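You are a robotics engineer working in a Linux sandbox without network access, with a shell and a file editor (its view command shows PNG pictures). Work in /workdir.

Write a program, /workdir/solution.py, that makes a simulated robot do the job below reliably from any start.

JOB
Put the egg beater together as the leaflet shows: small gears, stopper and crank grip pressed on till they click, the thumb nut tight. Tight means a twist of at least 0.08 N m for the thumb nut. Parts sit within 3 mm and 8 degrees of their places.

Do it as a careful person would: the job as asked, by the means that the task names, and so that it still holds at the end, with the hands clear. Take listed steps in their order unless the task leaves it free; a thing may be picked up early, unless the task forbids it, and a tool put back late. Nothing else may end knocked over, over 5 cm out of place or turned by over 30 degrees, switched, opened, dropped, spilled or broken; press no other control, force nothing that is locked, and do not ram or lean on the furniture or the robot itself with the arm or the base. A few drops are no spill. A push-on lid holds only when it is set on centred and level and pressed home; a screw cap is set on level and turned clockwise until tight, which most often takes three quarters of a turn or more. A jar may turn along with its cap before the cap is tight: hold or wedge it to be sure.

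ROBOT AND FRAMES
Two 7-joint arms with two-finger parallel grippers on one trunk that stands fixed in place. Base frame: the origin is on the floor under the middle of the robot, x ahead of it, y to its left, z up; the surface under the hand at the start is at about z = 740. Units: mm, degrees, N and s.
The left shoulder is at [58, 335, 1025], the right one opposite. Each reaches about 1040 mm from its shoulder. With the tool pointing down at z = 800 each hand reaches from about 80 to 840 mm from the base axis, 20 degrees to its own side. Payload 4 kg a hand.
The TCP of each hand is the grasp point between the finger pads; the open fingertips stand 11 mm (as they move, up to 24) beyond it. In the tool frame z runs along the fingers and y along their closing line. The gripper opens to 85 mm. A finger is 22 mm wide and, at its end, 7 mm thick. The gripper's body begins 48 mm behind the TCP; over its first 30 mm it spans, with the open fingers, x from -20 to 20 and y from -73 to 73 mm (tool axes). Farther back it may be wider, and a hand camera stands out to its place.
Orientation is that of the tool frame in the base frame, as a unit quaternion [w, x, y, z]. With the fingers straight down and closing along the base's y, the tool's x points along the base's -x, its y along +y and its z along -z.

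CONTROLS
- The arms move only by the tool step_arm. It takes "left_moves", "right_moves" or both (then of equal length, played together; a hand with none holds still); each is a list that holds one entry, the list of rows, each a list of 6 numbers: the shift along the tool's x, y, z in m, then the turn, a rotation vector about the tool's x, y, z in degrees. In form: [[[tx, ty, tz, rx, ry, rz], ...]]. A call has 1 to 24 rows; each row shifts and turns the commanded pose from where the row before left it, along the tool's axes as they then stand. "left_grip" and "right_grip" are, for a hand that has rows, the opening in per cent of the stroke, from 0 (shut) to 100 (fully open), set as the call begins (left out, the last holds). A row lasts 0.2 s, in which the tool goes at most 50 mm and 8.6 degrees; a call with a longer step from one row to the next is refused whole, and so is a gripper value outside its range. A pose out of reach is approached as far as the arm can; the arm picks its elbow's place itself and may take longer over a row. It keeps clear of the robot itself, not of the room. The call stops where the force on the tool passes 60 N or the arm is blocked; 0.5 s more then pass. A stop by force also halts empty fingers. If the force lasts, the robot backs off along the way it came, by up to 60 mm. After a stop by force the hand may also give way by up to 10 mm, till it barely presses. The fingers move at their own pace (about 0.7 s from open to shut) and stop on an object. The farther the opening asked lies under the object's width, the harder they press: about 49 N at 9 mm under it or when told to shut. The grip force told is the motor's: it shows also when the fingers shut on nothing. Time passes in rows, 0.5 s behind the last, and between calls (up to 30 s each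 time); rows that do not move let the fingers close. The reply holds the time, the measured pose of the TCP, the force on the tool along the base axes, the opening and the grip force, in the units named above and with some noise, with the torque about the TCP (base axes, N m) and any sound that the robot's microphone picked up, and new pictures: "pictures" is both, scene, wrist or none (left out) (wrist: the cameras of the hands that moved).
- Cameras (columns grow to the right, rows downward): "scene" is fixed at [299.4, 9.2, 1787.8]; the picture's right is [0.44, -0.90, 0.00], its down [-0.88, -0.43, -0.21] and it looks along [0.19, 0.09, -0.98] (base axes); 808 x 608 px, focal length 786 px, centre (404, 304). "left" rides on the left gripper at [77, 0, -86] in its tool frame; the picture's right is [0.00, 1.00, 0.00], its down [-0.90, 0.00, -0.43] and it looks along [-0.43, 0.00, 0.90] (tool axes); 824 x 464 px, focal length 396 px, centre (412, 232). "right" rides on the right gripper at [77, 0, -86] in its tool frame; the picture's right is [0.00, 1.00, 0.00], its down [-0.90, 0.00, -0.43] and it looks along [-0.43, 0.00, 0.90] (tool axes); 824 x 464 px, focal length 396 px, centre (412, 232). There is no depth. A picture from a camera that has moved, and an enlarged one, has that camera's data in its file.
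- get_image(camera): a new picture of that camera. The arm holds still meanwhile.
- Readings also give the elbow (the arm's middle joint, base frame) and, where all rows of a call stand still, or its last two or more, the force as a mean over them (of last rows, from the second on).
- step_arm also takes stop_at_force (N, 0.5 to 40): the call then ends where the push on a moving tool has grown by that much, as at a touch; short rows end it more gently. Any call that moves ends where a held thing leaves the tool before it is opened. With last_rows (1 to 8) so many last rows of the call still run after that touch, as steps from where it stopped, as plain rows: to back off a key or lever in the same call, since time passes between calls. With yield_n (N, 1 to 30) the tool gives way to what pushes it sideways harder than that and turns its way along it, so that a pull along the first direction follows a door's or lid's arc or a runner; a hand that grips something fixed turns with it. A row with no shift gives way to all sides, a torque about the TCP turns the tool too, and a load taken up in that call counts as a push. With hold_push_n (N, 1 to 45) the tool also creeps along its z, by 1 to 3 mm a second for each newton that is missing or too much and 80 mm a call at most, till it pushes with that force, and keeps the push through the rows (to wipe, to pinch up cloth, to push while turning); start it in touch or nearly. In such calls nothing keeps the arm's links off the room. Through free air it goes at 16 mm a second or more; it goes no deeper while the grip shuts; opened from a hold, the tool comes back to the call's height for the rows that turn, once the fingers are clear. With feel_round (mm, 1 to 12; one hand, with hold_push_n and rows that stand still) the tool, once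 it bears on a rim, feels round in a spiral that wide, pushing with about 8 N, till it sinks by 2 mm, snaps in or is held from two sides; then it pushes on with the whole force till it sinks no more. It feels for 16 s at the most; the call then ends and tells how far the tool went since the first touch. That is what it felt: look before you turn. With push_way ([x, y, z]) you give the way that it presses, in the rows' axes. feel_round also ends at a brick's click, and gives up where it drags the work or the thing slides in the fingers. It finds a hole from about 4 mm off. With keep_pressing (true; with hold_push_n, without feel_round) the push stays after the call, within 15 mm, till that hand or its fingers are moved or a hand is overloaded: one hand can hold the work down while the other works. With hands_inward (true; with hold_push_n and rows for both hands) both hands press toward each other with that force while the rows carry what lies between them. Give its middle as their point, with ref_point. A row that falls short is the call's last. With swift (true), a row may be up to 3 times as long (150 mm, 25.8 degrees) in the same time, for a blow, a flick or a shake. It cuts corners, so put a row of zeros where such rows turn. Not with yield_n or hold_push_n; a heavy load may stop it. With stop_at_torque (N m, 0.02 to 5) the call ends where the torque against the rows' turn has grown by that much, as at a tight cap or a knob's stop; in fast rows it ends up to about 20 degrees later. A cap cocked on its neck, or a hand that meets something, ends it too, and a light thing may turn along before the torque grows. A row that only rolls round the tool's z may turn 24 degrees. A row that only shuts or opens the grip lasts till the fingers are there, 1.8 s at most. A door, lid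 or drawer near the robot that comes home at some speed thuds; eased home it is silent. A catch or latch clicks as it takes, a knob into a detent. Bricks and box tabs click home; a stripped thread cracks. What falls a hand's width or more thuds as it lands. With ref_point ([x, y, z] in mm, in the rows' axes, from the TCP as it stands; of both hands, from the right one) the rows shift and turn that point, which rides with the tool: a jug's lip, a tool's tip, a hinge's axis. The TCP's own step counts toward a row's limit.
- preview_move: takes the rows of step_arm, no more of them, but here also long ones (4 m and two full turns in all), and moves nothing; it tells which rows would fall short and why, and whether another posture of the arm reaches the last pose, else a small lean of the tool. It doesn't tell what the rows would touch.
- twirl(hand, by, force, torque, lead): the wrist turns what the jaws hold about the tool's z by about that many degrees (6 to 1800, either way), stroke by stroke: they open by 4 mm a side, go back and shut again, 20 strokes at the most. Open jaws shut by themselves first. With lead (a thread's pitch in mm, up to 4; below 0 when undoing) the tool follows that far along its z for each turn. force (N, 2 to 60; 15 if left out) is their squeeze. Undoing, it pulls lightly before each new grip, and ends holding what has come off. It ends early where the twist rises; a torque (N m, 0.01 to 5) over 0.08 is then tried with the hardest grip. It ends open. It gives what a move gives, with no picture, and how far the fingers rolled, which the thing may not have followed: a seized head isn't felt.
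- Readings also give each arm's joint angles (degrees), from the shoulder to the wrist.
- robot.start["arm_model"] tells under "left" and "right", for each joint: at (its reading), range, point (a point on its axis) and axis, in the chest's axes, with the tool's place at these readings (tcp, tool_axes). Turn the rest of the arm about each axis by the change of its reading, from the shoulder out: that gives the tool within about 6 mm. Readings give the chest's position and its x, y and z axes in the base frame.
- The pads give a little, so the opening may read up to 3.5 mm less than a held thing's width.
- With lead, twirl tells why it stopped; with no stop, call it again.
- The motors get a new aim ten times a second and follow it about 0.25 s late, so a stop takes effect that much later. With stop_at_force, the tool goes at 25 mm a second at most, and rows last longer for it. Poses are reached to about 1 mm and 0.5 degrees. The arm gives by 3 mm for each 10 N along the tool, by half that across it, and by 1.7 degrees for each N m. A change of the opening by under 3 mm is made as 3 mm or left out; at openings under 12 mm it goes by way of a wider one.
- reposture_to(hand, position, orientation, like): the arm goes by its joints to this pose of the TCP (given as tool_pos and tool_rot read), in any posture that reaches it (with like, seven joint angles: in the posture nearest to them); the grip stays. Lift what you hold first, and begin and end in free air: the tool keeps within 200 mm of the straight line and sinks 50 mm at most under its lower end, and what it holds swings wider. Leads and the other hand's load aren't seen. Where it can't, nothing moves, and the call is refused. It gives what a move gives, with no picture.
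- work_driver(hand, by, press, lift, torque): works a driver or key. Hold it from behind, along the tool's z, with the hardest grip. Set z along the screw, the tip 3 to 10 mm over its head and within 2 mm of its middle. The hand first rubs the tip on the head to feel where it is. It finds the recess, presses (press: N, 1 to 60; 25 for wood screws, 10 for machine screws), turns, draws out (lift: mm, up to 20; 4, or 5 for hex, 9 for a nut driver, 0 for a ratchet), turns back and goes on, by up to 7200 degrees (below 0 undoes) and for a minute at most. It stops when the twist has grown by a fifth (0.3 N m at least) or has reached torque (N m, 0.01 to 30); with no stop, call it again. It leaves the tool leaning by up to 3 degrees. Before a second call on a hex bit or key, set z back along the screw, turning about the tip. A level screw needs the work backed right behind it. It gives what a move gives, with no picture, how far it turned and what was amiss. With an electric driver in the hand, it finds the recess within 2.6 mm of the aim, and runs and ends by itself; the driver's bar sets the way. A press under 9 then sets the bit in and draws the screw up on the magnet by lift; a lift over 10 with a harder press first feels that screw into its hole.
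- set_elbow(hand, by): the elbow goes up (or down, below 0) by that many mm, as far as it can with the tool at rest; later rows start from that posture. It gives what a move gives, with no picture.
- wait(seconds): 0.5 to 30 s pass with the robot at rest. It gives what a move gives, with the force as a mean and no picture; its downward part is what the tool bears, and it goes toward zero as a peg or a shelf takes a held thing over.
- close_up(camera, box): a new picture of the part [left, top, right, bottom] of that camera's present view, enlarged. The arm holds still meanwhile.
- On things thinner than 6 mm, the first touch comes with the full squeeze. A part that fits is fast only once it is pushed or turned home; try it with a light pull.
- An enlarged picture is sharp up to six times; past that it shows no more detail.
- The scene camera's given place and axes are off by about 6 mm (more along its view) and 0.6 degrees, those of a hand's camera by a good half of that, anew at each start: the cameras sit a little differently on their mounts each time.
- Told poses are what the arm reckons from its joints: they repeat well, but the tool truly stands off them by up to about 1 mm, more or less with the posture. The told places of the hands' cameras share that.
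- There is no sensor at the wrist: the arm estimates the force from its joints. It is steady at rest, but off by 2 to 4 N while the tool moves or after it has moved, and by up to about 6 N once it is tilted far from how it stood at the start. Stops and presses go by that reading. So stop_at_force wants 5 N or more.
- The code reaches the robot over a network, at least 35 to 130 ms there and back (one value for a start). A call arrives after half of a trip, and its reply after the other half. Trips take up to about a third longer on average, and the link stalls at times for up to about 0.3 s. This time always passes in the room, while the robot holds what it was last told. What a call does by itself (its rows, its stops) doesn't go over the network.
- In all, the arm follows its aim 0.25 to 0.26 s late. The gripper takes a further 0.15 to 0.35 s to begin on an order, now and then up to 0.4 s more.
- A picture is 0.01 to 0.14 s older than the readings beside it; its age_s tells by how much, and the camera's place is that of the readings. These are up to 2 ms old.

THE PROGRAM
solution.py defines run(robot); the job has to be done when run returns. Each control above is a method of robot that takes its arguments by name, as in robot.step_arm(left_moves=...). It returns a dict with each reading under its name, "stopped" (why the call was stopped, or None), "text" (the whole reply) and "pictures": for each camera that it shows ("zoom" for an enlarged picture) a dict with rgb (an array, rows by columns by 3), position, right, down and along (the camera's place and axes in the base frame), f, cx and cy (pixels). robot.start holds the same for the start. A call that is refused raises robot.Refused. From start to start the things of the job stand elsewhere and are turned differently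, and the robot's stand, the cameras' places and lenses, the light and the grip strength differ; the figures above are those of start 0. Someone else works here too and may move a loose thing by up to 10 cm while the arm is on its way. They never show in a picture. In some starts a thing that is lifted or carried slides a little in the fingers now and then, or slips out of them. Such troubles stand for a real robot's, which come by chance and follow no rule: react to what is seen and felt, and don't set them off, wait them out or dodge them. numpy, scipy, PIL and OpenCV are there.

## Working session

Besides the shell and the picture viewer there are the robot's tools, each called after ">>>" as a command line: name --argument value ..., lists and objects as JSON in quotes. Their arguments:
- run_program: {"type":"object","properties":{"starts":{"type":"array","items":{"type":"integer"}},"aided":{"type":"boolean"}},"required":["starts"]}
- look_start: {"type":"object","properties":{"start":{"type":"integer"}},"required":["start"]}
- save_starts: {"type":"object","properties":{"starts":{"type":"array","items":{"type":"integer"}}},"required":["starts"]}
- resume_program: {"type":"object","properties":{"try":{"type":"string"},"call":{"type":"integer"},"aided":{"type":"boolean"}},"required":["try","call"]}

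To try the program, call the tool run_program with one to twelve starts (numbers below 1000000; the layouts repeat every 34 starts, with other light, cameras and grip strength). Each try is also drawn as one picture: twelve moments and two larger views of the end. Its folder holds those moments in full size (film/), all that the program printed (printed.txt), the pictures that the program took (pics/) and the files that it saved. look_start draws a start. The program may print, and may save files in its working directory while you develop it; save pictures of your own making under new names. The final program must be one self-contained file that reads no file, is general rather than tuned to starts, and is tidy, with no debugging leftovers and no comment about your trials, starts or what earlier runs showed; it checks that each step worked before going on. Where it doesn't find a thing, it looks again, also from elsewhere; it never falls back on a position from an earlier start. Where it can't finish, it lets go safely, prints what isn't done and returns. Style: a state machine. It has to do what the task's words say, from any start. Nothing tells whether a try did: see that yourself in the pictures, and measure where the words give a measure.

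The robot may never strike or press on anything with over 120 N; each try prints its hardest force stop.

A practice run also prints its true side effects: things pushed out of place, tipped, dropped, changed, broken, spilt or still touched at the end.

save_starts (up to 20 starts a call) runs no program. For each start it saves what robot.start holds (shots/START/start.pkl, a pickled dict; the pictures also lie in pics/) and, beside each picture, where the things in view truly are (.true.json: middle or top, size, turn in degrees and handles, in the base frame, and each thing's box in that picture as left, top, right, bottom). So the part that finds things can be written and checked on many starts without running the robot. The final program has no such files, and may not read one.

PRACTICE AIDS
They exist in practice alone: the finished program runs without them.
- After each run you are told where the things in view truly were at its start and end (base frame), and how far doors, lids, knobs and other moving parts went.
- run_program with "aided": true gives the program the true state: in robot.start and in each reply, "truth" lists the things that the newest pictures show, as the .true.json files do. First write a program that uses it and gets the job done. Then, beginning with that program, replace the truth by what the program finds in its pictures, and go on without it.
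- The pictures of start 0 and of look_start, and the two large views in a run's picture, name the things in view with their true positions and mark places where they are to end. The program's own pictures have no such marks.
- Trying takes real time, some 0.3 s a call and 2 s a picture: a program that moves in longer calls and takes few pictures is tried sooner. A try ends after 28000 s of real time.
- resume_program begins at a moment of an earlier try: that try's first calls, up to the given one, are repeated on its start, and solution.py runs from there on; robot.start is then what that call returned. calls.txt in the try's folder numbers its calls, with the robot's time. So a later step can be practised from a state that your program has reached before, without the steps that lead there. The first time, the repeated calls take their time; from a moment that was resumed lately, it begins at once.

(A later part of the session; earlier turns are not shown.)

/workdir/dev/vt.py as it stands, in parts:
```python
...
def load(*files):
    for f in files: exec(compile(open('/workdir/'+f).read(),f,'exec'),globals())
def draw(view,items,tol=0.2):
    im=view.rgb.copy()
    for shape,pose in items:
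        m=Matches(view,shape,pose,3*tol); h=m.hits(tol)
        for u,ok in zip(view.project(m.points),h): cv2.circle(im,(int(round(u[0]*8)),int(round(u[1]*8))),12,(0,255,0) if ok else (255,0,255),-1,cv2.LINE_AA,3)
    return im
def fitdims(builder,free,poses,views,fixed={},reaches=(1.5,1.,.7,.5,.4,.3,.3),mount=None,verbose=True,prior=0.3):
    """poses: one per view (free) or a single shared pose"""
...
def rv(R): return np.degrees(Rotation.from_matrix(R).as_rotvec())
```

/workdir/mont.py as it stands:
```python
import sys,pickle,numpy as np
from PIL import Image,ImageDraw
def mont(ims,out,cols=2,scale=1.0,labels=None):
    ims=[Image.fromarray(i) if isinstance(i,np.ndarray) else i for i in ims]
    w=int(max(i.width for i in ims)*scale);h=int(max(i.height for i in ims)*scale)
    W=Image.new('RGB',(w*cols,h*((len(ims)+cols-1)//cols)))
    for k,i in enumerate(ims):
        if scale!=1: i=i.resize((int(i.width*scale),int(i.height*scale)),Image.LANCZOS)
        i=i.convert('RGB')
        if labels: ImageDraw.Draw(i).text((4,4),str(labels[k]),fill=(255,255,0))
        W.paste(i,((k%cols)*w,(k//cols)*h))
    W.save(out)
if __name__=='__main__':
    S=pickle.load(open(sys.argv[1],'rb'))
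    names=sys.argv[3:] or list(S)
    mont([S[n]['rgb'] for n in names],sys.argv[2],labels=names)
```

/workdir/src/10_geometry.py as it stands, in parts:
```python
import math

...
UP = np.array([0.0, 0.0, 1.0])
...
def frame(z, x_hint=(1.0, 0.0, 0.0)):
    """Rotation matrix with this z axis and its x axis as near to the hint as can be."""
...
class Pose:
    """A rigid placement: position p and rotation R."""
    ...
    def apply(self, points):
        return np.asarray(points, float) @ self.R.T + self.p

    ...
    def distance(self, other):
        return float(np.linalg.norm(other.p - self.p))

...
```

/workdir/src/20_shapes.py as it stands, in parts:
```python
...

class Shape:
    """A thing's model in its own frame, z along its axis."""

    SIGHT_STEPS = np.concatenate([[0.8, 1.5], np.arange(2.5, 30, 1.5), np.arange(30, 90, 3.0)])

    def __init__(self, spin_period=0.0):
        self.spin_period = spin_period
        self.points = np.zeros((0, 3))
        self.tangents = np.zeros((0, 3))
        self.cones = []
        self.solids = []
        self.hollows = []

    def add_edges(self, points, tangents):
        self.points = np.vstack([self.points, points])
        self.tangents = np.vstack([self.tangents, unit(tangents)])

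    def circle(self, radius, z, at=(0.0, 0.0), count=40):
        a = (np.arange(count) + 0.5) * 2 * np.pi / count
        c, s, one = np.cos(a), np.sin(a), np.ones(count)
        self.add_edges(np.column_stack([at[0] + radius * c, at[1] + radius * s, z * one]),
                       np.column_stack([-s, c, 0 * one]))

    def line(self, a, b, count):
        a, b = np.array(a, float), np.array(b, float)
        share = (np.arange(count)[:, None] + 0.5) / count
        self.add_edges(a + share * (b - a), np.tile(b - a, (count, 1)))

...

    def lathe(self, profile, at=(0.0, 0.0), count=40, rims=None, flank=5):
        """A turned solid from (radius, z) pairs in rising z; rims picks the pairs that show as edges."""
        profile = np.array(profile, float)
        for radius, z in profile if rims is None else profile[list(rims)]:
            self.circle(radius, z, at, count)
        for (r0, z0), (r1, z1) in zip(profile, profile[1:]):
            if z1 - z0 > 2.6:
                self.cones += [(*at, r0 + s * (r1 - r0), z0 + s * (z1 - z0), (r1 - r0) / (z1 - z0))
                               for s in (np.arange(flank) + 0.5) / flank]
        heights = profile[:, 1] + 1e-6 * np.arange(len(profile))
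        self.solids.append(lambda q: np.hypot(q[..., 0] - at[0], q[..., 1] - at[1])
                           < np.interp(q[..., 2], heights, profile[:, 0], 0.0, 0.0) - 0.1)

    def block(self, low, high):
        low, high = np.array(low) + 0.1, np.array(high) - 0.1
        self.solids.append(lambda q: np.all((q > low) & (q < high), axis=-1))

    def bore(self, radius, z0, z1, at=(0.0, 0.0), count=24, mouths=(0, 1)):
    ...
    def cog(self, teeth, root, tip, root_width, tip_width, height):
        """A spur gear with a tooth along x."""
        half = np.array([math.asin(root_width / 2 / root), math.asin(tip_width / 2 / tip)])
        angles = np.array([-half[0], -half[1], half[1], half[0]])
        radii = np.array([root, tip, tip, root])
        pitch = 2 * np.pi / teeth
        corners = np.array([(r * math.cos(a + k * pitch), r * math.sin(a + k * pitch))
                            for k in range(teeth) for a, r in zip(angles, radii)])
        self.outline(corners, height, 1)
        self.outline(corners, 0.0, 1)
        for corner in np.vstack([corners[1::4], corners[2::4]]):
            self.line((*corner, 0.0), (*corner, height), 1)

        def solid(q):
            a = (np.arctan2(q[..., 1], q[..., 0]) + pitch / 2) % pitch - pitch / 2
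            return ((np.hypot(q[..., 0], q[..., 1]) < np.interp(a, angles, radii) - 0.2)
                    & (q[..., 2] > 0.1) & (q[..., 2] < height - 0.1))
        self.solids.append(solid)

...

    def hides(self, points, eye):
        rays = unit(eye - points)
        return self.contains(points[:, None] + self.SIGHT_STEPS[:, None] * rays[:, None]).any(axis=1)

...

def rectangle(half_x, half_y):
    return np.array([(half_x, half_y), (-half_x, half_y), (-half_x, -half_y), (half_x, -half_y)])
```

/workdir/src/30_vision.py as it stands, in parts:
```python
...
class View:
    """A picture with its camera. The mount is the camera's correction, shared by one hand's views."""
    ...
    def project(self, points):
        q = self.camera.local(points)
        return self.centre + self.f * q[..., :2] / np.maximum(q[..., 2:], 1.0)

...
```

```bash
cd /workdir; grep -v "contact_force\|moment\|finger_gap\|grasp_force\|^chest\|^time" runs/010_start3/log.txt | cut -c1-900 | tail -62; python3 - <<'EOF'
import pickle,sys
sys.path.insert(0,'/workdir')
from mont import mont
P=pickle.load(open('/workdir/runs/010_start3/survey.pkl','rb'))
mont([p['rgb'] for p in P],'/workdir/v/a.png',2,0.75,[p['hand'] for p in P])
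EOF
```

```text
left [99.5, -36.7, 79.9, 97.4, 36.3, 90.1, 68.2]
left_tool_pos: [400.7, 450.1, 1059.9]
left_tool_rot: [-0.002, 0.707, -0.707, -0.002]
left_joint angles: [99.4, -36.7, 80.0, 97.5, 36.3, 90.0, 68.1]
left_elbow: [110.9, 571.0, 1366.1]
right_tool_pos: [526.8, -399.8, 1049.3]
right_tool_rot: [-0.002, 0.976, -0.001, 0.216]
right_joint angles: [-53.0, 11.4, -48.3, 103.0, 7.5, 44.8, 2.8]
right_elbow: [101.0, -397.0, 1438.0]
right joints allow a turn about the tool's z of: [190.0, -220.0]
left_tool_pos: [400.7, 450.1, 1059.9]
left_tool_rot: [-0.001, 0.707, -0.707, -0.001]
left_joint angles: [99.5, -36.7, 80.0, 97.5, 36.3, 90.0, 68.1]
left_elbow: [110.9, 571.0, 1366.1]
right_tool_pos: [706.3, -172.0, 1049.4]
right_tool_rot: [0.001, 0.976, 0.0, 0.216]
right_joint angles: [-1.0, 37.4, -36.3, 65.0, 35.7, 62.9, -35.9]
right_elbow: [312.0, -341.1, 1360.8]
right joints allow a turn about the tool's z of: [190.0, -220.0]
left_tool_pos: [400.7, 450.1, 1059.9]
left_tool_rot: [-0.002, 0.707, -0.707, -0.002]
left_joint angles: [99.5, -36.7, 80.0, 97.5, 36.3, 90.0, 68.1]
left_elbow: [110.9, 571.0, 1366.1]
right_tool_pos: [507.3, 1.3, 1047.2]
right_tool_rot: [0.001, 0.976, 0.0, 0.216]
right_joint angles: [23.1, 25.9, -35.6, 83.4, 39.2, 64.5, -68.2]
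right_elbow: [229.1, -265.1, 1405.2]
right joints allow a turn about the tool's z of: [120.0, -260.0]
left_tool_pos: [400.8, 450.1, 1059.8]
left_tool_rot: [-0.001, 0.707, -0.707, -0.001]
left_joint angles: [99.5, -36.7, 80.0, 97.4, 36.3, 90.0, 68.1]
left_elbow: [110.9, 571.0, 1366.1]
right_tool_pos: [327.4, -190.2, 1057.0]
right_tool_rot: [-0.001, 0.991, 0.002, 0.132]
right_joint angles: [-1.4, -10.7, -30.2, 114.3, 2.1, 61.6, -29.6]
right_elbow: [-22.0, -334.1, 1438.1]
right joints allow a turn about the tool's z of: [190.0, -210.0]
right [-11.3, 7.3, 9.4, 96.0, -0.9, 77.0, 110.7]
real 27.010396242141724
[[0, 0, 0.1, 0, 0, 0]] {'stopped': None, 'text': 'every row is in reach', 'every row is in reach': '', 'truth': [{'name': 'beater tub', 'centre': [540.0, -92.0, 788.0], 'size': [170.0, 110.0, 80.0], 'yaw': -90.0, 'tilt': 0, 'foot_top_z': [748.0, 828.0]}, {'name': 'gear deck', 'centre': [615.0, 192.0, 774.0], 'size': [174.0, 120.0, 53.0], 'yaw': -81.0, 'tilt': 0, 'foot_top_z': [748.0, 800.0]}, {'name': 'whisk head', 'centre': [475.0, -259.0, 767.0], 'size': [48.0, 48.0, 78.0], 'yaw': 80.0, 'tilt': 79, 'foot_top_z': [727.0, 808.0]}, {'name': 'whisk head', 'centre': [354.0, -224.0, 767.0], 'size': [48.0, 48.0, 78.0], 'yaw': -174.0, 'tilt': 79, 'foot_top_z': [727.0, 808.0]}, {'name': 'crank wheel', 'centre': [469.0, 234.0, 764.0], 'size': [95.0, 59.0, 33.0], 'yaw': 16.0, 'tilt': 0, 'foot_top_z': [748.0, 781.0]}, {'name': 'steel collar', 'centre': [372.0, 82.0, 751.0], 'size': [26.0, 26.0, 7.
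[[0, 0, 0.1, 0, 0, 0], [0, 0, 0, 0, 0, 170], [0, 0, 0, 0, 0, 170]] {'stopped': None, 'text': 'left hand would fall short: row 2, 3 (row 2: joint 6, 7 at its end (1 is at the shoulder); short by 1.0 mm and 26.0 degrees; another posture of the arm reaches the last pose)', 'left hand would fall short': 'row 2, 3 (row 2: joint 6, 7 at its end (1 is at the shoulder); short by 1.0 mm and 26.0 degrees; another posture of the arm reaches the last pose)', 'truth': [{'name': 'beater tub', 'centre': [540.0, -92.0, 788.0], 'size': [170.0, 110.0, 80.0], 'yaw': -90.0, 'tilt': 0, 'foot_top_z': [748.0, 828.0]}, {'name': 'gear deck', 'centre': [615.0, 192.0, 774.0], 'size': [174.0, 120.0, 53.0], 'yaw': -81.0, 'tilt': 0, 'foot_top_z': [748.0, 800.0]}, {'name': 'whisk head', 'centre': [475.0, -259.0, 767.0], 'size': [48.0, 48.0, 78.0], 'yaw': 80.0, 'tilt': 79, 'foot_top_z': [727.0, 808.0]}, {'name': 'whisk
[[0, 0, 0.1, 0, 0, 0], [0, 0, 0, 0, 0, -170], [0, 0.6, 0, 0, 0, 0], [0, -0.6, 0, 0, 0, 0]] {'stopped': None, 'text': 'left hand would fall short: row 3, 4 (row 3: joint 4 at its end (1 is at the shoulder); short by 243.0 mm and 0.0 degrees; another posture of the arm reaches the last pose)', 'left hand would fall short': 'row 3, 4 (row 3: joint 4 at its end (1 is at the shoulder); short by 243.0 mm and 0.0 degrees; another posture of the arm reaches the last pose)', 'truth': [{'name': 'beater tub', 'centre': [540.0, -92.0, 788.0], 'size': [170.0, 110.0, 80.0], 'yaw': -90.0, 'tilt': 0, 'foot_top_z': [748.0, 828.0]}, {'name': 'gear deck', 'centre': [615.0, 192.0, 774.0], 'size': [174.0, 120.0, 53.0], 'yaw': -81.0, 'tilt': 0, 'foot_top_z': [748.0, 800.0]}, {'name': 'whisk head', 'centre': [475.0, -259.0, 767.0], 'size': [48.0, 48.0, 78.0], 'yaw': 80.0, 'tilt': 79, 'foot_top_z': [727.0, 808.
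[[0, 0, 0.1, 0, 0, 0], [0, -0.6, 0, 0, 0, 0], [0, 0.6, 0, 0, 0, 0]] {'stopped': None, 'text': 'left hand would fall short: row 2, 3 (row 2: joint 4 at its end (1 is at the shoulder); short by 256.0 mm and 0.0 degrees; another posture of the arm reaches the last pose)', 'left hand would fall short': 'row 2, 3 (row 2: joint 4 at its end (1 is at the shoulder); short by 256.0 mm and 0.0 degrees; another posture of the arm reaches the last pose)', 'truth': [{'name': 'beater tub', 'centre': [540.0, -92.0, 788.0], 'size': [170.0, 110.0, 80.0], 'yaw': -90.0, 'tilt': 0, 'foot_top_z': [748.0, 828.0]}, {'name': 'gear deck', 'centre': [615.0, 192.0, 774.0], 'size': [174.0, 120.0, 53.0], 'yaw': -81.0, 'tilt': 0, 'foot_top_z': [748.0, 800.0]}, {'name': 'whisk head', 'centre': [475.0, -259.0, 767.0], 'size': [48.0, 48.0, 78.0], 'yaw': 80.0, 'tilt': 79, 'foot_top_z': [727.0, 808.0]}, {'name': 'whisk he
[[0, 0, 0, 60, 0, 0], [0, 0, 0, -120, 0, 0], [0, 0, 0, 60, 0, 0]] {'stopped': None, 'text': 'left hand would fall short: row 1, 2, 3 (row 1: joint 4 at its end (1 is at the shoulder); short by 0.0 mm and 3.0 degrees; another posture of the arm reaches the last pose)', 'left hand would fall short': 'row 1, 2, 3 (row 1: joint 4 at its end (1 is at the shoulder); short by 0.0 mm and 3.0 degrees; another posture of the arm reaches the last pose)', 'truth': [{'name': 'beater tub', 'centre': [540.0, -92.0, 788.0], 'size': [170.0, 110.0, 80.0], 'yaw': -90.0, 'tilt': 0, 'foot_top_z': [748.0, 828.0]}, {'name': 'gear deck', 'centre': [615.0, 192.0, 774.0], 'size': [174.0, 120.0, 53.0], 'yaw': -81.0, 'tilt': 0, 'foot_top_z': [748.0, 800.0]}, {'name': 'whisk head', 'centre': [475.0, -259.0, 767.0], 'size': [48.0, 48.0, 78.0], 'yaw': 80.0, 'tilt': 79, 'foot_top_z': [727.0, 808.0]}, {'name': 'whisk he
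[[-0.85, 0, 0, 0, 0, 0]] {'stopped': None, 'text': 'left hand would fall short: row 1 (row 1: joint 4, 6 at its end (1 is at the shoulder); short by 417.0 mm and 0.0 degrees; no clear posture reaches the last pose from here)', 'left hand would fall short': 'row 1 (row 1: joint 4, 6 at its end (1 is at the shoulder); short by 417.0 mm and 0.0 degrees; no clear posture reaches the last pose from here)', 'truth': [{'name': 'beater tub', 'centre': [540.0, -92.0, 788.0], 'size': [170.0, 110.0, 80.0], 'yaw': -90.0, 'tilt': 0, 'foot_top_z': [748.0, 828.0]}, {'name': 'gear deck', 'centre': [615.0, 192.0, 774.0], 'size': [174.0, 120.0, 53.0], 'yaw': -81.0, 'tilt': 0, 'foot_top_z': [748.0, 800.0]}, {'name': 'whisk head', 'centre': [475.0, -259.0, 767.0], 'size': [48.0, 48.0, 78.0], 'yaw': 80.0, 'tilt': 79, 'foot_top_z': [727.0, 808.0]}, {'name': 'whisk head', 'centre': [354.0, -224.0, 767.0], 'siz
[[0.85, 0, 0, 0, 0, 0]] {'stopped': None, 'text': 'left hand would fall short: row 1 (row 1: joint 1 at its end (1 is at the shoulder); short by 433.0 mm and 0.0 degrees; no clear posture reaches the last pose from here)', 'left hand would fall short': 'row 1 (row 1: joint 1 at its end (1 is at the shoulder); short by 433.0 mm and 0.0 degrees; no clear posture reaches the last pose from here)', 'truth': [{'name': 'beater tub', 'centre': [540.0, -92.0, 788.0], 'size': [170.0, 110.0, 80.0], 'yaw': -90.0, 'tilt': 0, 'foot_top_z': [748.0, 828.0]}, {'name': 'gear deck', 'centre': [615.0, 192.0, 774.0], 'size': [174.0, 120.0, 53.0], 'yaw': -81.0, 'tilt': 0, 'foot_top_z': [748.0, 800.0]}, {'name': 'whisk head', 'centre': [475.0, -259.0, 767.0], 'size': [48.0, 48.0, 78.0], 'yaw': 80.0, 'tilt': 79, 'foot_top_z': [727.0, 808.0]}, {'name': 'whisk head', 'centre': [354.0, -224.0, 767.0], 'size': [48
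left_tool_pos: [400.4, 450.3, 1060.1]
left_tool_rot: [-0.001, 0.707, -0.707, -0.001]
left_joint angles: [-26.0, 7.7, -7.5, 95.6, 1.2, 76.6, 108.3]
left_elbow: [108.0, 359.0, 1441.9]
right_tool_pos: [399.6, -450.4, 1061.0]
right_tool_rot: [0.0, 0.709, 0.705, -0.003]
right_joint angles: [-11.3, 7.3, 9.4, 95.9, -1.0, 77.0, 110.6]
right_elbow: [113.1, -346.2, 1442.0]
left_tool_pos: [400.5, 450.1, 1060.1]
left_tool_rot: [-0.001, 0.707, -0.707, -0.001]
left_joint angles: [-26.0, 7.7, -7.5, 95.7, 1.2, 76.6, 108.3]
left_elbow: [108.0, 359.0, 1441.9]
right_tool_pos: [400.2, -449.5, 1059.7]
right_tool_rot: [0.0, 0.709, 0.705, -0.003]
right_joint angles: [-24.5, 7.8, -5.9, 95.6, 1.1, 76.8, 108.1]
right_elbow: [109.0, -358.1, 1441.9]
```

View /workdir/v/a.png

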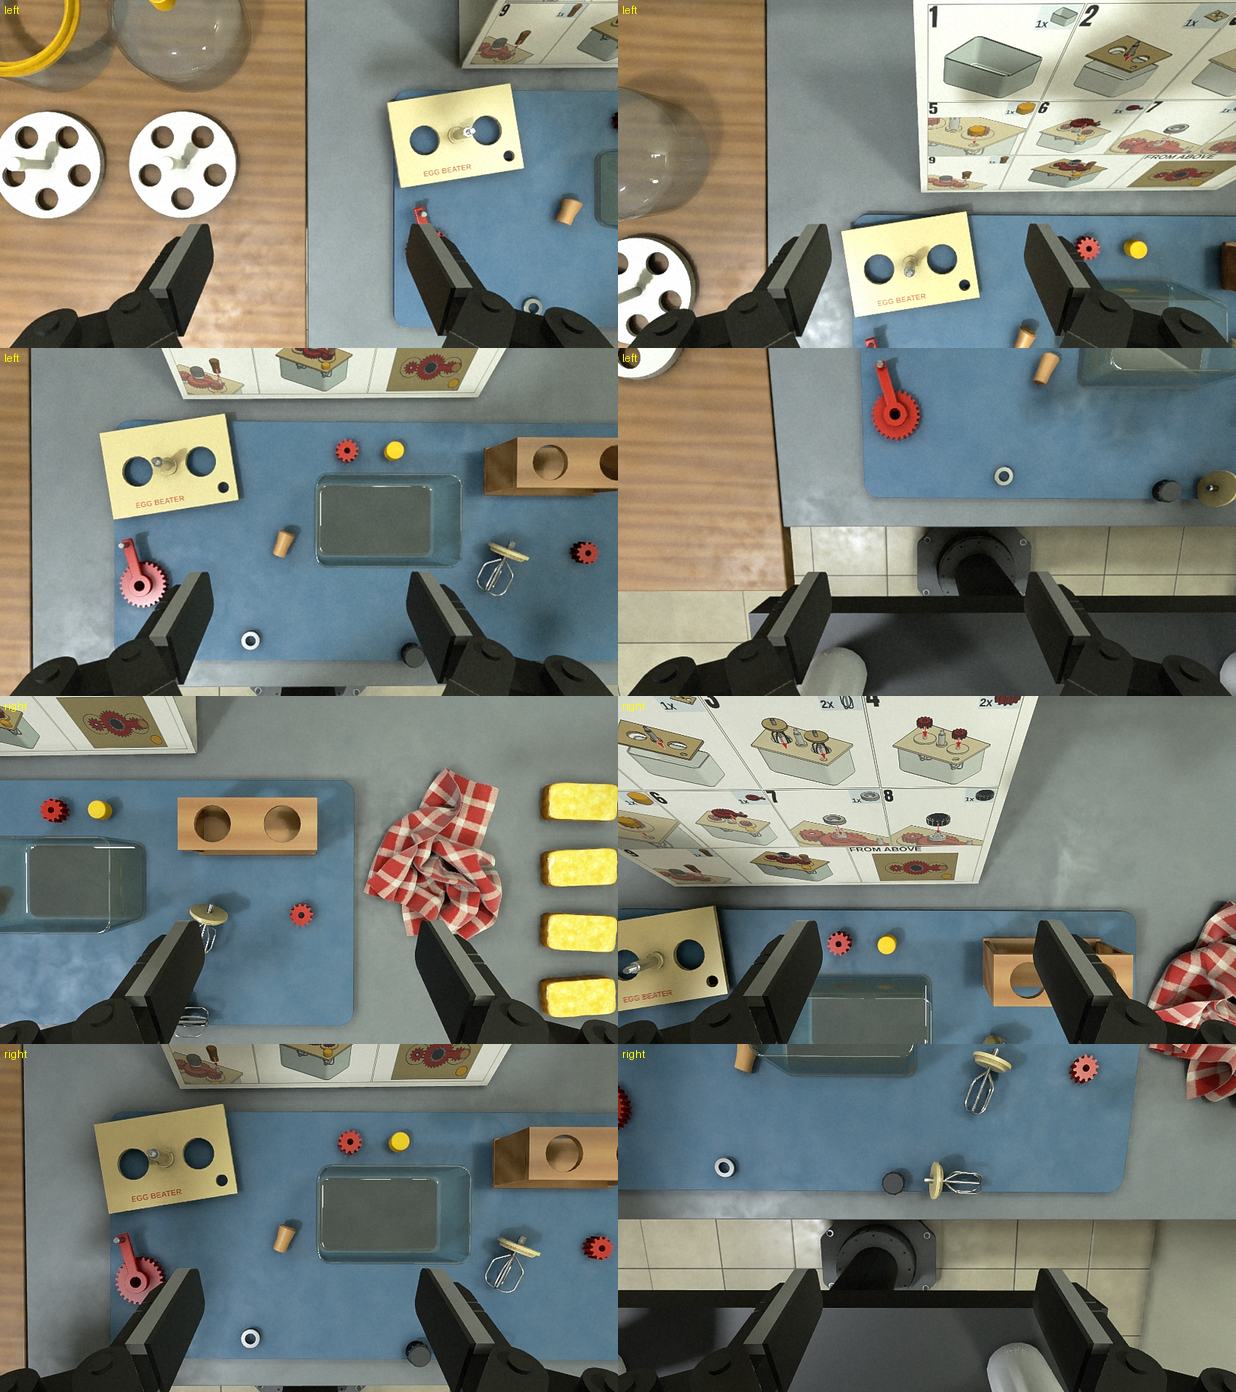

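```bash
cd /workdir
python3 - <<'EOF'
import re
p='/workdir/src/20_shapes.py'
s=open(p).read()
s=s.replace('''        self.solids = []
        self.hollows = []
''','''        self.solids = []
        self.hollows = []
        self.boxes = []
        self.drums = []
        self.hull = np.zeros((0, 3))
''')
s=s.replace('''    def circle(self, radius, z, at=(0.0, 0.0), count=40):
        a = (np.arange(count) + 0.5) * 2 * np.pi / count
        c, s, one = np.cos(a), np.sin(a), np.ones(count)
        self.add_edges(np.column_stack([at[0] + radius * c, at[1] + radius * s, z * one]),
                       np.column_stack([-s, c, 0 * one]))
''','''    def circle(self, radius, z, at=(0.0, 0.0), count=40):
        spokes = ring(1.0, 0.0, count)
        self.add_edges(radius * spokes + (*at, z), np.cross(UP, spokes))
''')
s=s.replace('''    def lathe(self, profile,''','''    def rounded_outline(self, half_x, half_y, corner, z):
        for side in (1, -1):
            self.line((corner - half_x, side * half_y, z), (half_x - corner, side * half_y, z), 24)
            self.line((side * half_x, corner - half_y, z), (side * half_x, half_y - corner, z), 16)
        spokes = ring(1.0, 0.0, 16)
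        middles = np.sign(spokes) * (half_x - corner, half_y - corner, 0.0) + UP * z
        self.add_edges(middles + corner * spokes, np.cross(UP, spokes))

    def bulk(self, profile, at=(0.0, 0.0)):
        """Room that is taken up round an axis, from (radius, z) pairs in rising z."""
        for (r0, z0), (r1, z1) in zip(profile, profile[1:]):
            if z1 > z0:
                self.drums.append((*at, max(r0, r1), z0, z1))
        self.hull = np.vstack([self.hull] + [ring(r, z, 16) + (*at, 0.0) for r, z in profile])

    def lathe(self, profile,''')
s=s.replace('''        heights = profile[:, 1] + 1e-6''','''        self.bulk(profile, at)
        heights = profile[:, 1] + 1e-6''')
s=s.replace('''    def block(self, low, high):
        low, high = np.array(low) + 0.1, np.array(high) - 0.1
        self.solids.append(lambda q: np.all((q > low) & (q < high), axis=-1))
''','''    def block(self, low, high, opaque=True):
        low, high = np.array(low, float), np.array(high, float)
        self.boxes.append((low, high))
        self.hull = np.vstack([self.hull, box_skin(low, high, 25.0)])
        if opaque:
            self.solids.append(lambda q: np.all((q > low + 0.1) & (q < high - 0.1), axis=-1))
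''')
s=s.replace('''            self.line((*corner, 0.0), (*corner, height), 1)
''','''            self.line((*corner, 0.0), (*corner, height), 1)
        self.bulk([(tip, 0.0), (tip, height)])
''')
s=s.replace('''    def hides(self, points, eye):''','''    def distance(self, q):
        """How far points are from the room that the thing takes up; below 0 inside it."""
        nearest = np.full(q.shape[:-1], np.inf)
        for low, high in self.boxes:
            nearest = np.minimum(nearest, excess_distance(np.maximum(low - q, q - high)))
        for x, y, radius, z0, z1 in self.drums:
            excess = [np.hypot(q[..., 0] - x, q[..., 1] - y) - radius, np.maximum(z0 - q[..., 2], q[..., 2] - z1)]
            nearest = np.minimum(nearest, excess_distance(np.stack(excess, axis=-1)))
        return nearest

    def hides(self, points, eye):''')
s=s.replace('''

def rectangle(half_x, half_y):
    return np.array([(half_x, half_y), (-half_x, half_y), (-half_x, -half_y), (half_x, -half_y)])''','')
s=s.replace('''class Shape:''','''def rectangle(half_x, half_y):
    return np.array([(half_x, half_y), (-half_x, half_y), (-half_x, -half_y), (half_x, -half_y)])


def ring(radius, z, count):
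    a = (np.arange(count) + 0.5) * 2 * np.pi / count
    return np.column_stack([radius * np.cos(a), radius * np.sin(a), np.full(count, z)])


def box_skin(low, high, spacing):
    """Points all over a box's faces."""
    ticks = [np.linspace(a, b, 1 + math.ceil((b - a) / spacing)) for a, b in zip(low, high)]
    grid = np.stack(np.meshgrid(*ticks), axis=-1).reshape(-1, 3)
    return grid[np.any((grid == low) | (grid == high), axis=1)]


def excess_distance(excess):
    return np.linalg.norm(np.maximum(excess, 0.0), axis=-1) + np.minimum(excess.max(axis=-1), 0.0)


class Shape:''')
open(p,'w').write(s)
EOF
cat > src/45_gripper.py <<'EOF'


# ---------------------------------------------------------------------------
# The gripper (tool frame)
# ---------------------------------------------------------------------------

STROKE = 85.0
PAD_WIDTH = 22.0
WRIST_TO_TCP = 309.0
CAMERA_IN_TOOL = Pose((77.0, 0.0, -86.0), frame((-0.4314, 0.0, 0.9021), (0.0, 1.0, 0.0)))


def fingertip(gap):
    """How far the fingertips stand beyond the TCP; they swing on links."""
    link = 57.15
    return 24.4 - link + math.sqrt(link ** 2 - (gap / 2 - 5.7) ** 2)


def finger_blocks(gap):
    """Boxes round both fingers, from their tips back to the knuckles."""
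    inner, tip = gap / 2, fingertip(gap)
    knuckle = float(np.interp(gap, (0.0, 34.0, STROKE), (63.0, 68.0, 75.0)))
    one = [((-11, inner, tip - 7), (11, inner + 7.5, tip)),
           ((-11, inner, tip - 38), (11, inner + 13, tip - 7)),
           ((-14, inner + 1, tip - 42), (14, inner + 22, tip - 27)),
           ((-20, inner - 2, tip - 62), (20, inner + 33, tip - 39)),
           ((-20, 0, -60), (20, (inner + 33 + knuckle) / 2, tip - 58)),
           ((-22, 0, -98), (22, knuckle, -48))]
    other = [((low[0], -high[1], low[2]), (high[0], -low[1], high[2])) for low, high in one]
    return [(np.array(low, float), np.array(high, float)) for low, high in one + other]


@functools.lru_cache(maxsize=None)
def gripper_skin(gap):
    """Points all over the gripper, its camera and the wrist."""
    parts = [box_skin(low, high, 4.5 if high[0] < 12 else 11.0) for low, high in finger_blocks(gap)]
    housings = [((60, -16, -150), (100, 16, -83)), ((-59, -22, -127), (-30, 22, -83)),
                ((-40, -50, -172), (82, 50, -141))]
    parts += [box_skin(np.array(low), np.array(high), 14.0) for low, high in housings]
    parts += [ring(40.0, z, 16) for z in (-88, -104, -122)]
    parts += [ring(50.0, z, 12) for z in range(-190, -380, -30)]
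    return np.vstack(parts)
EOF
sed -i 's/^import math$/import functools\nimport math/' src/10_geometry.py
cat > /tmp/t.py <<'EOF'
exec(open('/workdir/dev/vt.py').read()); load('src/10_geometry.py','src/20_shapes.py','src/30_vision.py','src/45_gripper.py')
S=pickle.load(open('/workdir/runs/007_start3/saved.pkl','rb'))
ims=[]
for k in ('hand100_-90','hand40_-90','hand0_-90','hand0_0'):
    p=S[k]; v=View(p); tool=Pose(*p['other']); im=v.rgb.copy()
    for u in v.project(tool.apply(gripper_skin(round(p['gap'])))): cv2.circle(im,(int(u[0]),int(u[1])),1,(0,255,0),-1)
    ims.append(im[:,200:624])
print(len(gripper_skin(30)))
mont(ims,'/workdir/v/a.png',4,0.9)
EOF
python3 /tmp/t.py
```

```text
1718
```

View /workdir/v/a.png

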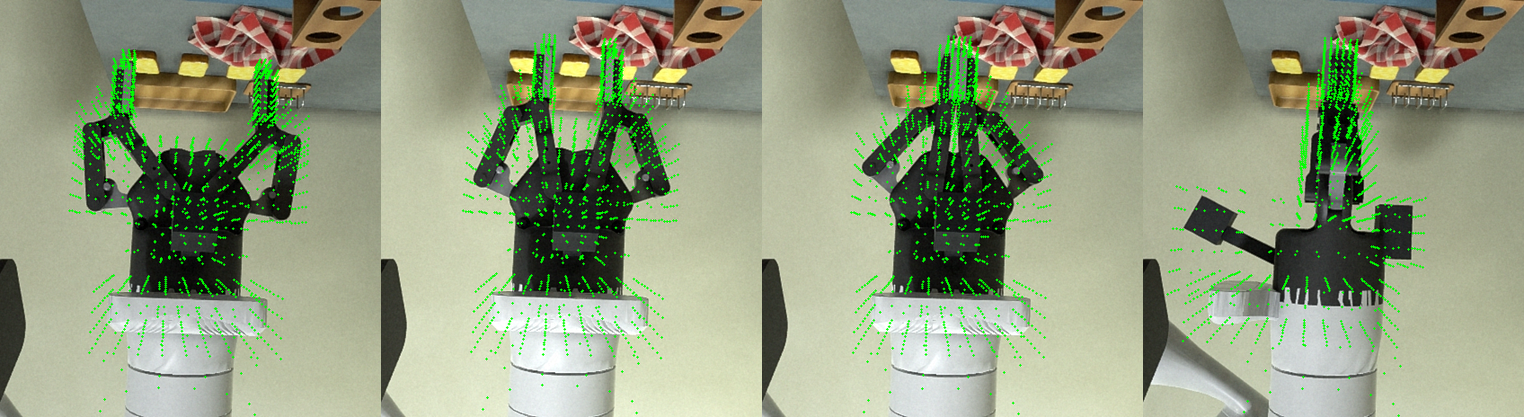

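```bash
cd /workdir; sed -i 's/((60, -16, -150), (100, 16, -83))/((35, -16, -145), (100, 16, -83))/' src/45_gripper.py
cat > /tmp/t.py <<'EOF'
exec(open('/workdir/dev/vt.py').read()); load('src/10_geometry.py','src/20_shapes.py','src/30_vision.py','src/45_gripper.py')
S=pickle.load(open('/workdir/runs/010_start3/survey.pkl','rb'))
m=pickle.load(open('/tmp/m3.pkl','rb')); print(m)
M={h:Pose(*m[h]) for h in m}
V=[View(p,M[p['hand']],Pose(*p['tool']),p['gap']) for p in S]
def leaflet(hw=210,d=120,h=265,z0=2):
    s=Shape(360)
    c=[(0,-hw,z0),(0,hw,z0),(d,hw,h),(d,-hw,h)]
    for a,b,n in zip(c,c[1:]+c[:1],(60,30,30,30)): s.line(a,b,n)
    return s
def mat(hx=170,hy=367.5,c=20):
    s=Shape(180); s.rounded_outline(hx,hy,c,0); return s
p0=Pose((714.5,-31,740))
par,p=fitdims(leaflet,['hw','d'],p0,V,reaches=(12,10,8,6,4,3,2,2)); print(p.p,rv(p.R))
par2,p2=fitdims(mat,['hx','hy','c'],Pose((510,-92,748)),V,reaches=(5,4,3,2,2,1.5,1.5)); print(p2.p,rv(p2.R))
mont([draw(v,[(leaflet(**par),p),(mat(**par2),p2)],1) for v in (V[0],V[1],V[5],V[4])],'/workdir/v/a.png',2,0.8)
import json
for s in range(0,34,3):
    T={t['name']:t for c in ('scene','left','right') for t in json.load(open(f'/workdir/shots/{s}/pics/000_{c}.true.json'))['things']}
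    print(s,T['egg beater board']['centre'],{k:(t['centre'][:2],t.get('size')) for k,t in T.items() if not any(w in k for w in ('beater','gear','whisk','crank','collar','nut','stopper'))})
EOF
python3 /tmp/t.py | cut -c1-400
```

```text
{'left': (array([-1.28, -0.35, -8.51]), array([[ 1.  ,  0.  ,  0.01],
       [-0.  ,  1.  , -0.01],
       [-0.01,  0.01,  1.  ]])), 'right': (array([-0.19, -0.11,  3.62]), array([[ 1., -0., -0.],
       [ 0.,  1.,  0.],
       [ 0., -0.,  1.]]))}Traceback (most recent call last):
  File "/tmp/t.py", line 14, in <module>
    par,p=fitdims(leaflet,['hw','d'],p0,V,reaches=(12,10,8,6,4,3,2,2)); print(p.p,rv(p.R))
          ~~~~~~~^^^^^^^^^^^^^^^^^^^^^^^^^^^^^^^^^^^^^^^^^^^^^^^^^^^^^
  File "<string>", line 32, in fitdims
ValueError: cannot reshape array of size 0 into shape (0,newaxis)
```

View /workdir/v/a.png

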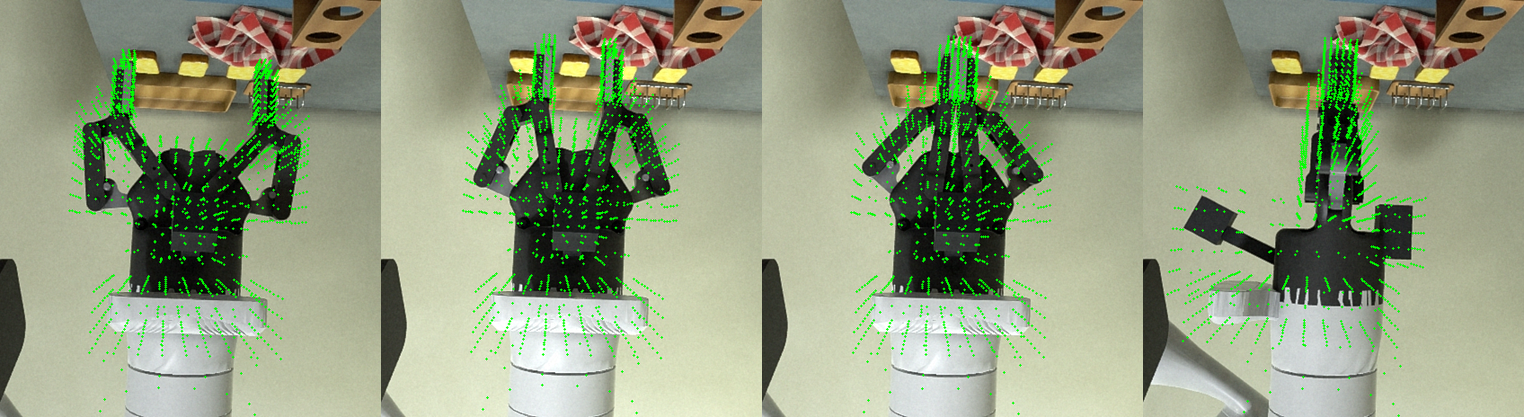

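```bash
cd /workdir; sed -i "s/p0,V,reaches/p0,[V[i] for i in (0,1,2,4,5,6)],reaches/" /tmp/t.py; python3 /tmp/t.py | cut -c1-330 | tail -17
```

```text
       [ 0., -0.,  1.]]))}
leaflet {'hw': 210.29, 'd': 112.17} agree [1.0, 0.53, 0.91, 1.0, 1.0, 1.0]
[715.62 -33.26 742.35] [-0.26  6.93  0.27]
mat {'hx': 169.94, 'hy': 367.21, 'c': 19.89} agree [0.74, 0.37, 0.73, 0.93, 0.83, 0.7, 0.38, 0.94]
[510.91 -92.35 748.23] [-0.06  0.37 -0.37]
0 [499.0, -37.0, 744.0] {}
3 [510.0, -92.0, 744.0] {'red napkin': ([556.0, -572.0], None)}
6 [516.0, -50.0, 744.0] {}
9 [501.0, 60.0, 744.0] {}
12 [548.0, -44.0, 744.0] {}
15 [565.0, 50.0, 744.0] {}
18 [602.0, -62.0, 744.0] {'red napkin': ([656.0, -622.0], None)}
21 [516.0, -39.0, 744.0] {'egg carrier': ([575.0, 575.0], [149.0, 149.0, 60.0])}
24 [514.0, 31.0, 744.0] {}
27 [610.0, -43.0, 744.0] {'red napkin': ([656.0, -522.0], None)}
30 [557.0, -29.0, 744.0] {}
33 [569.0, -82.0, 744.0] {}
```

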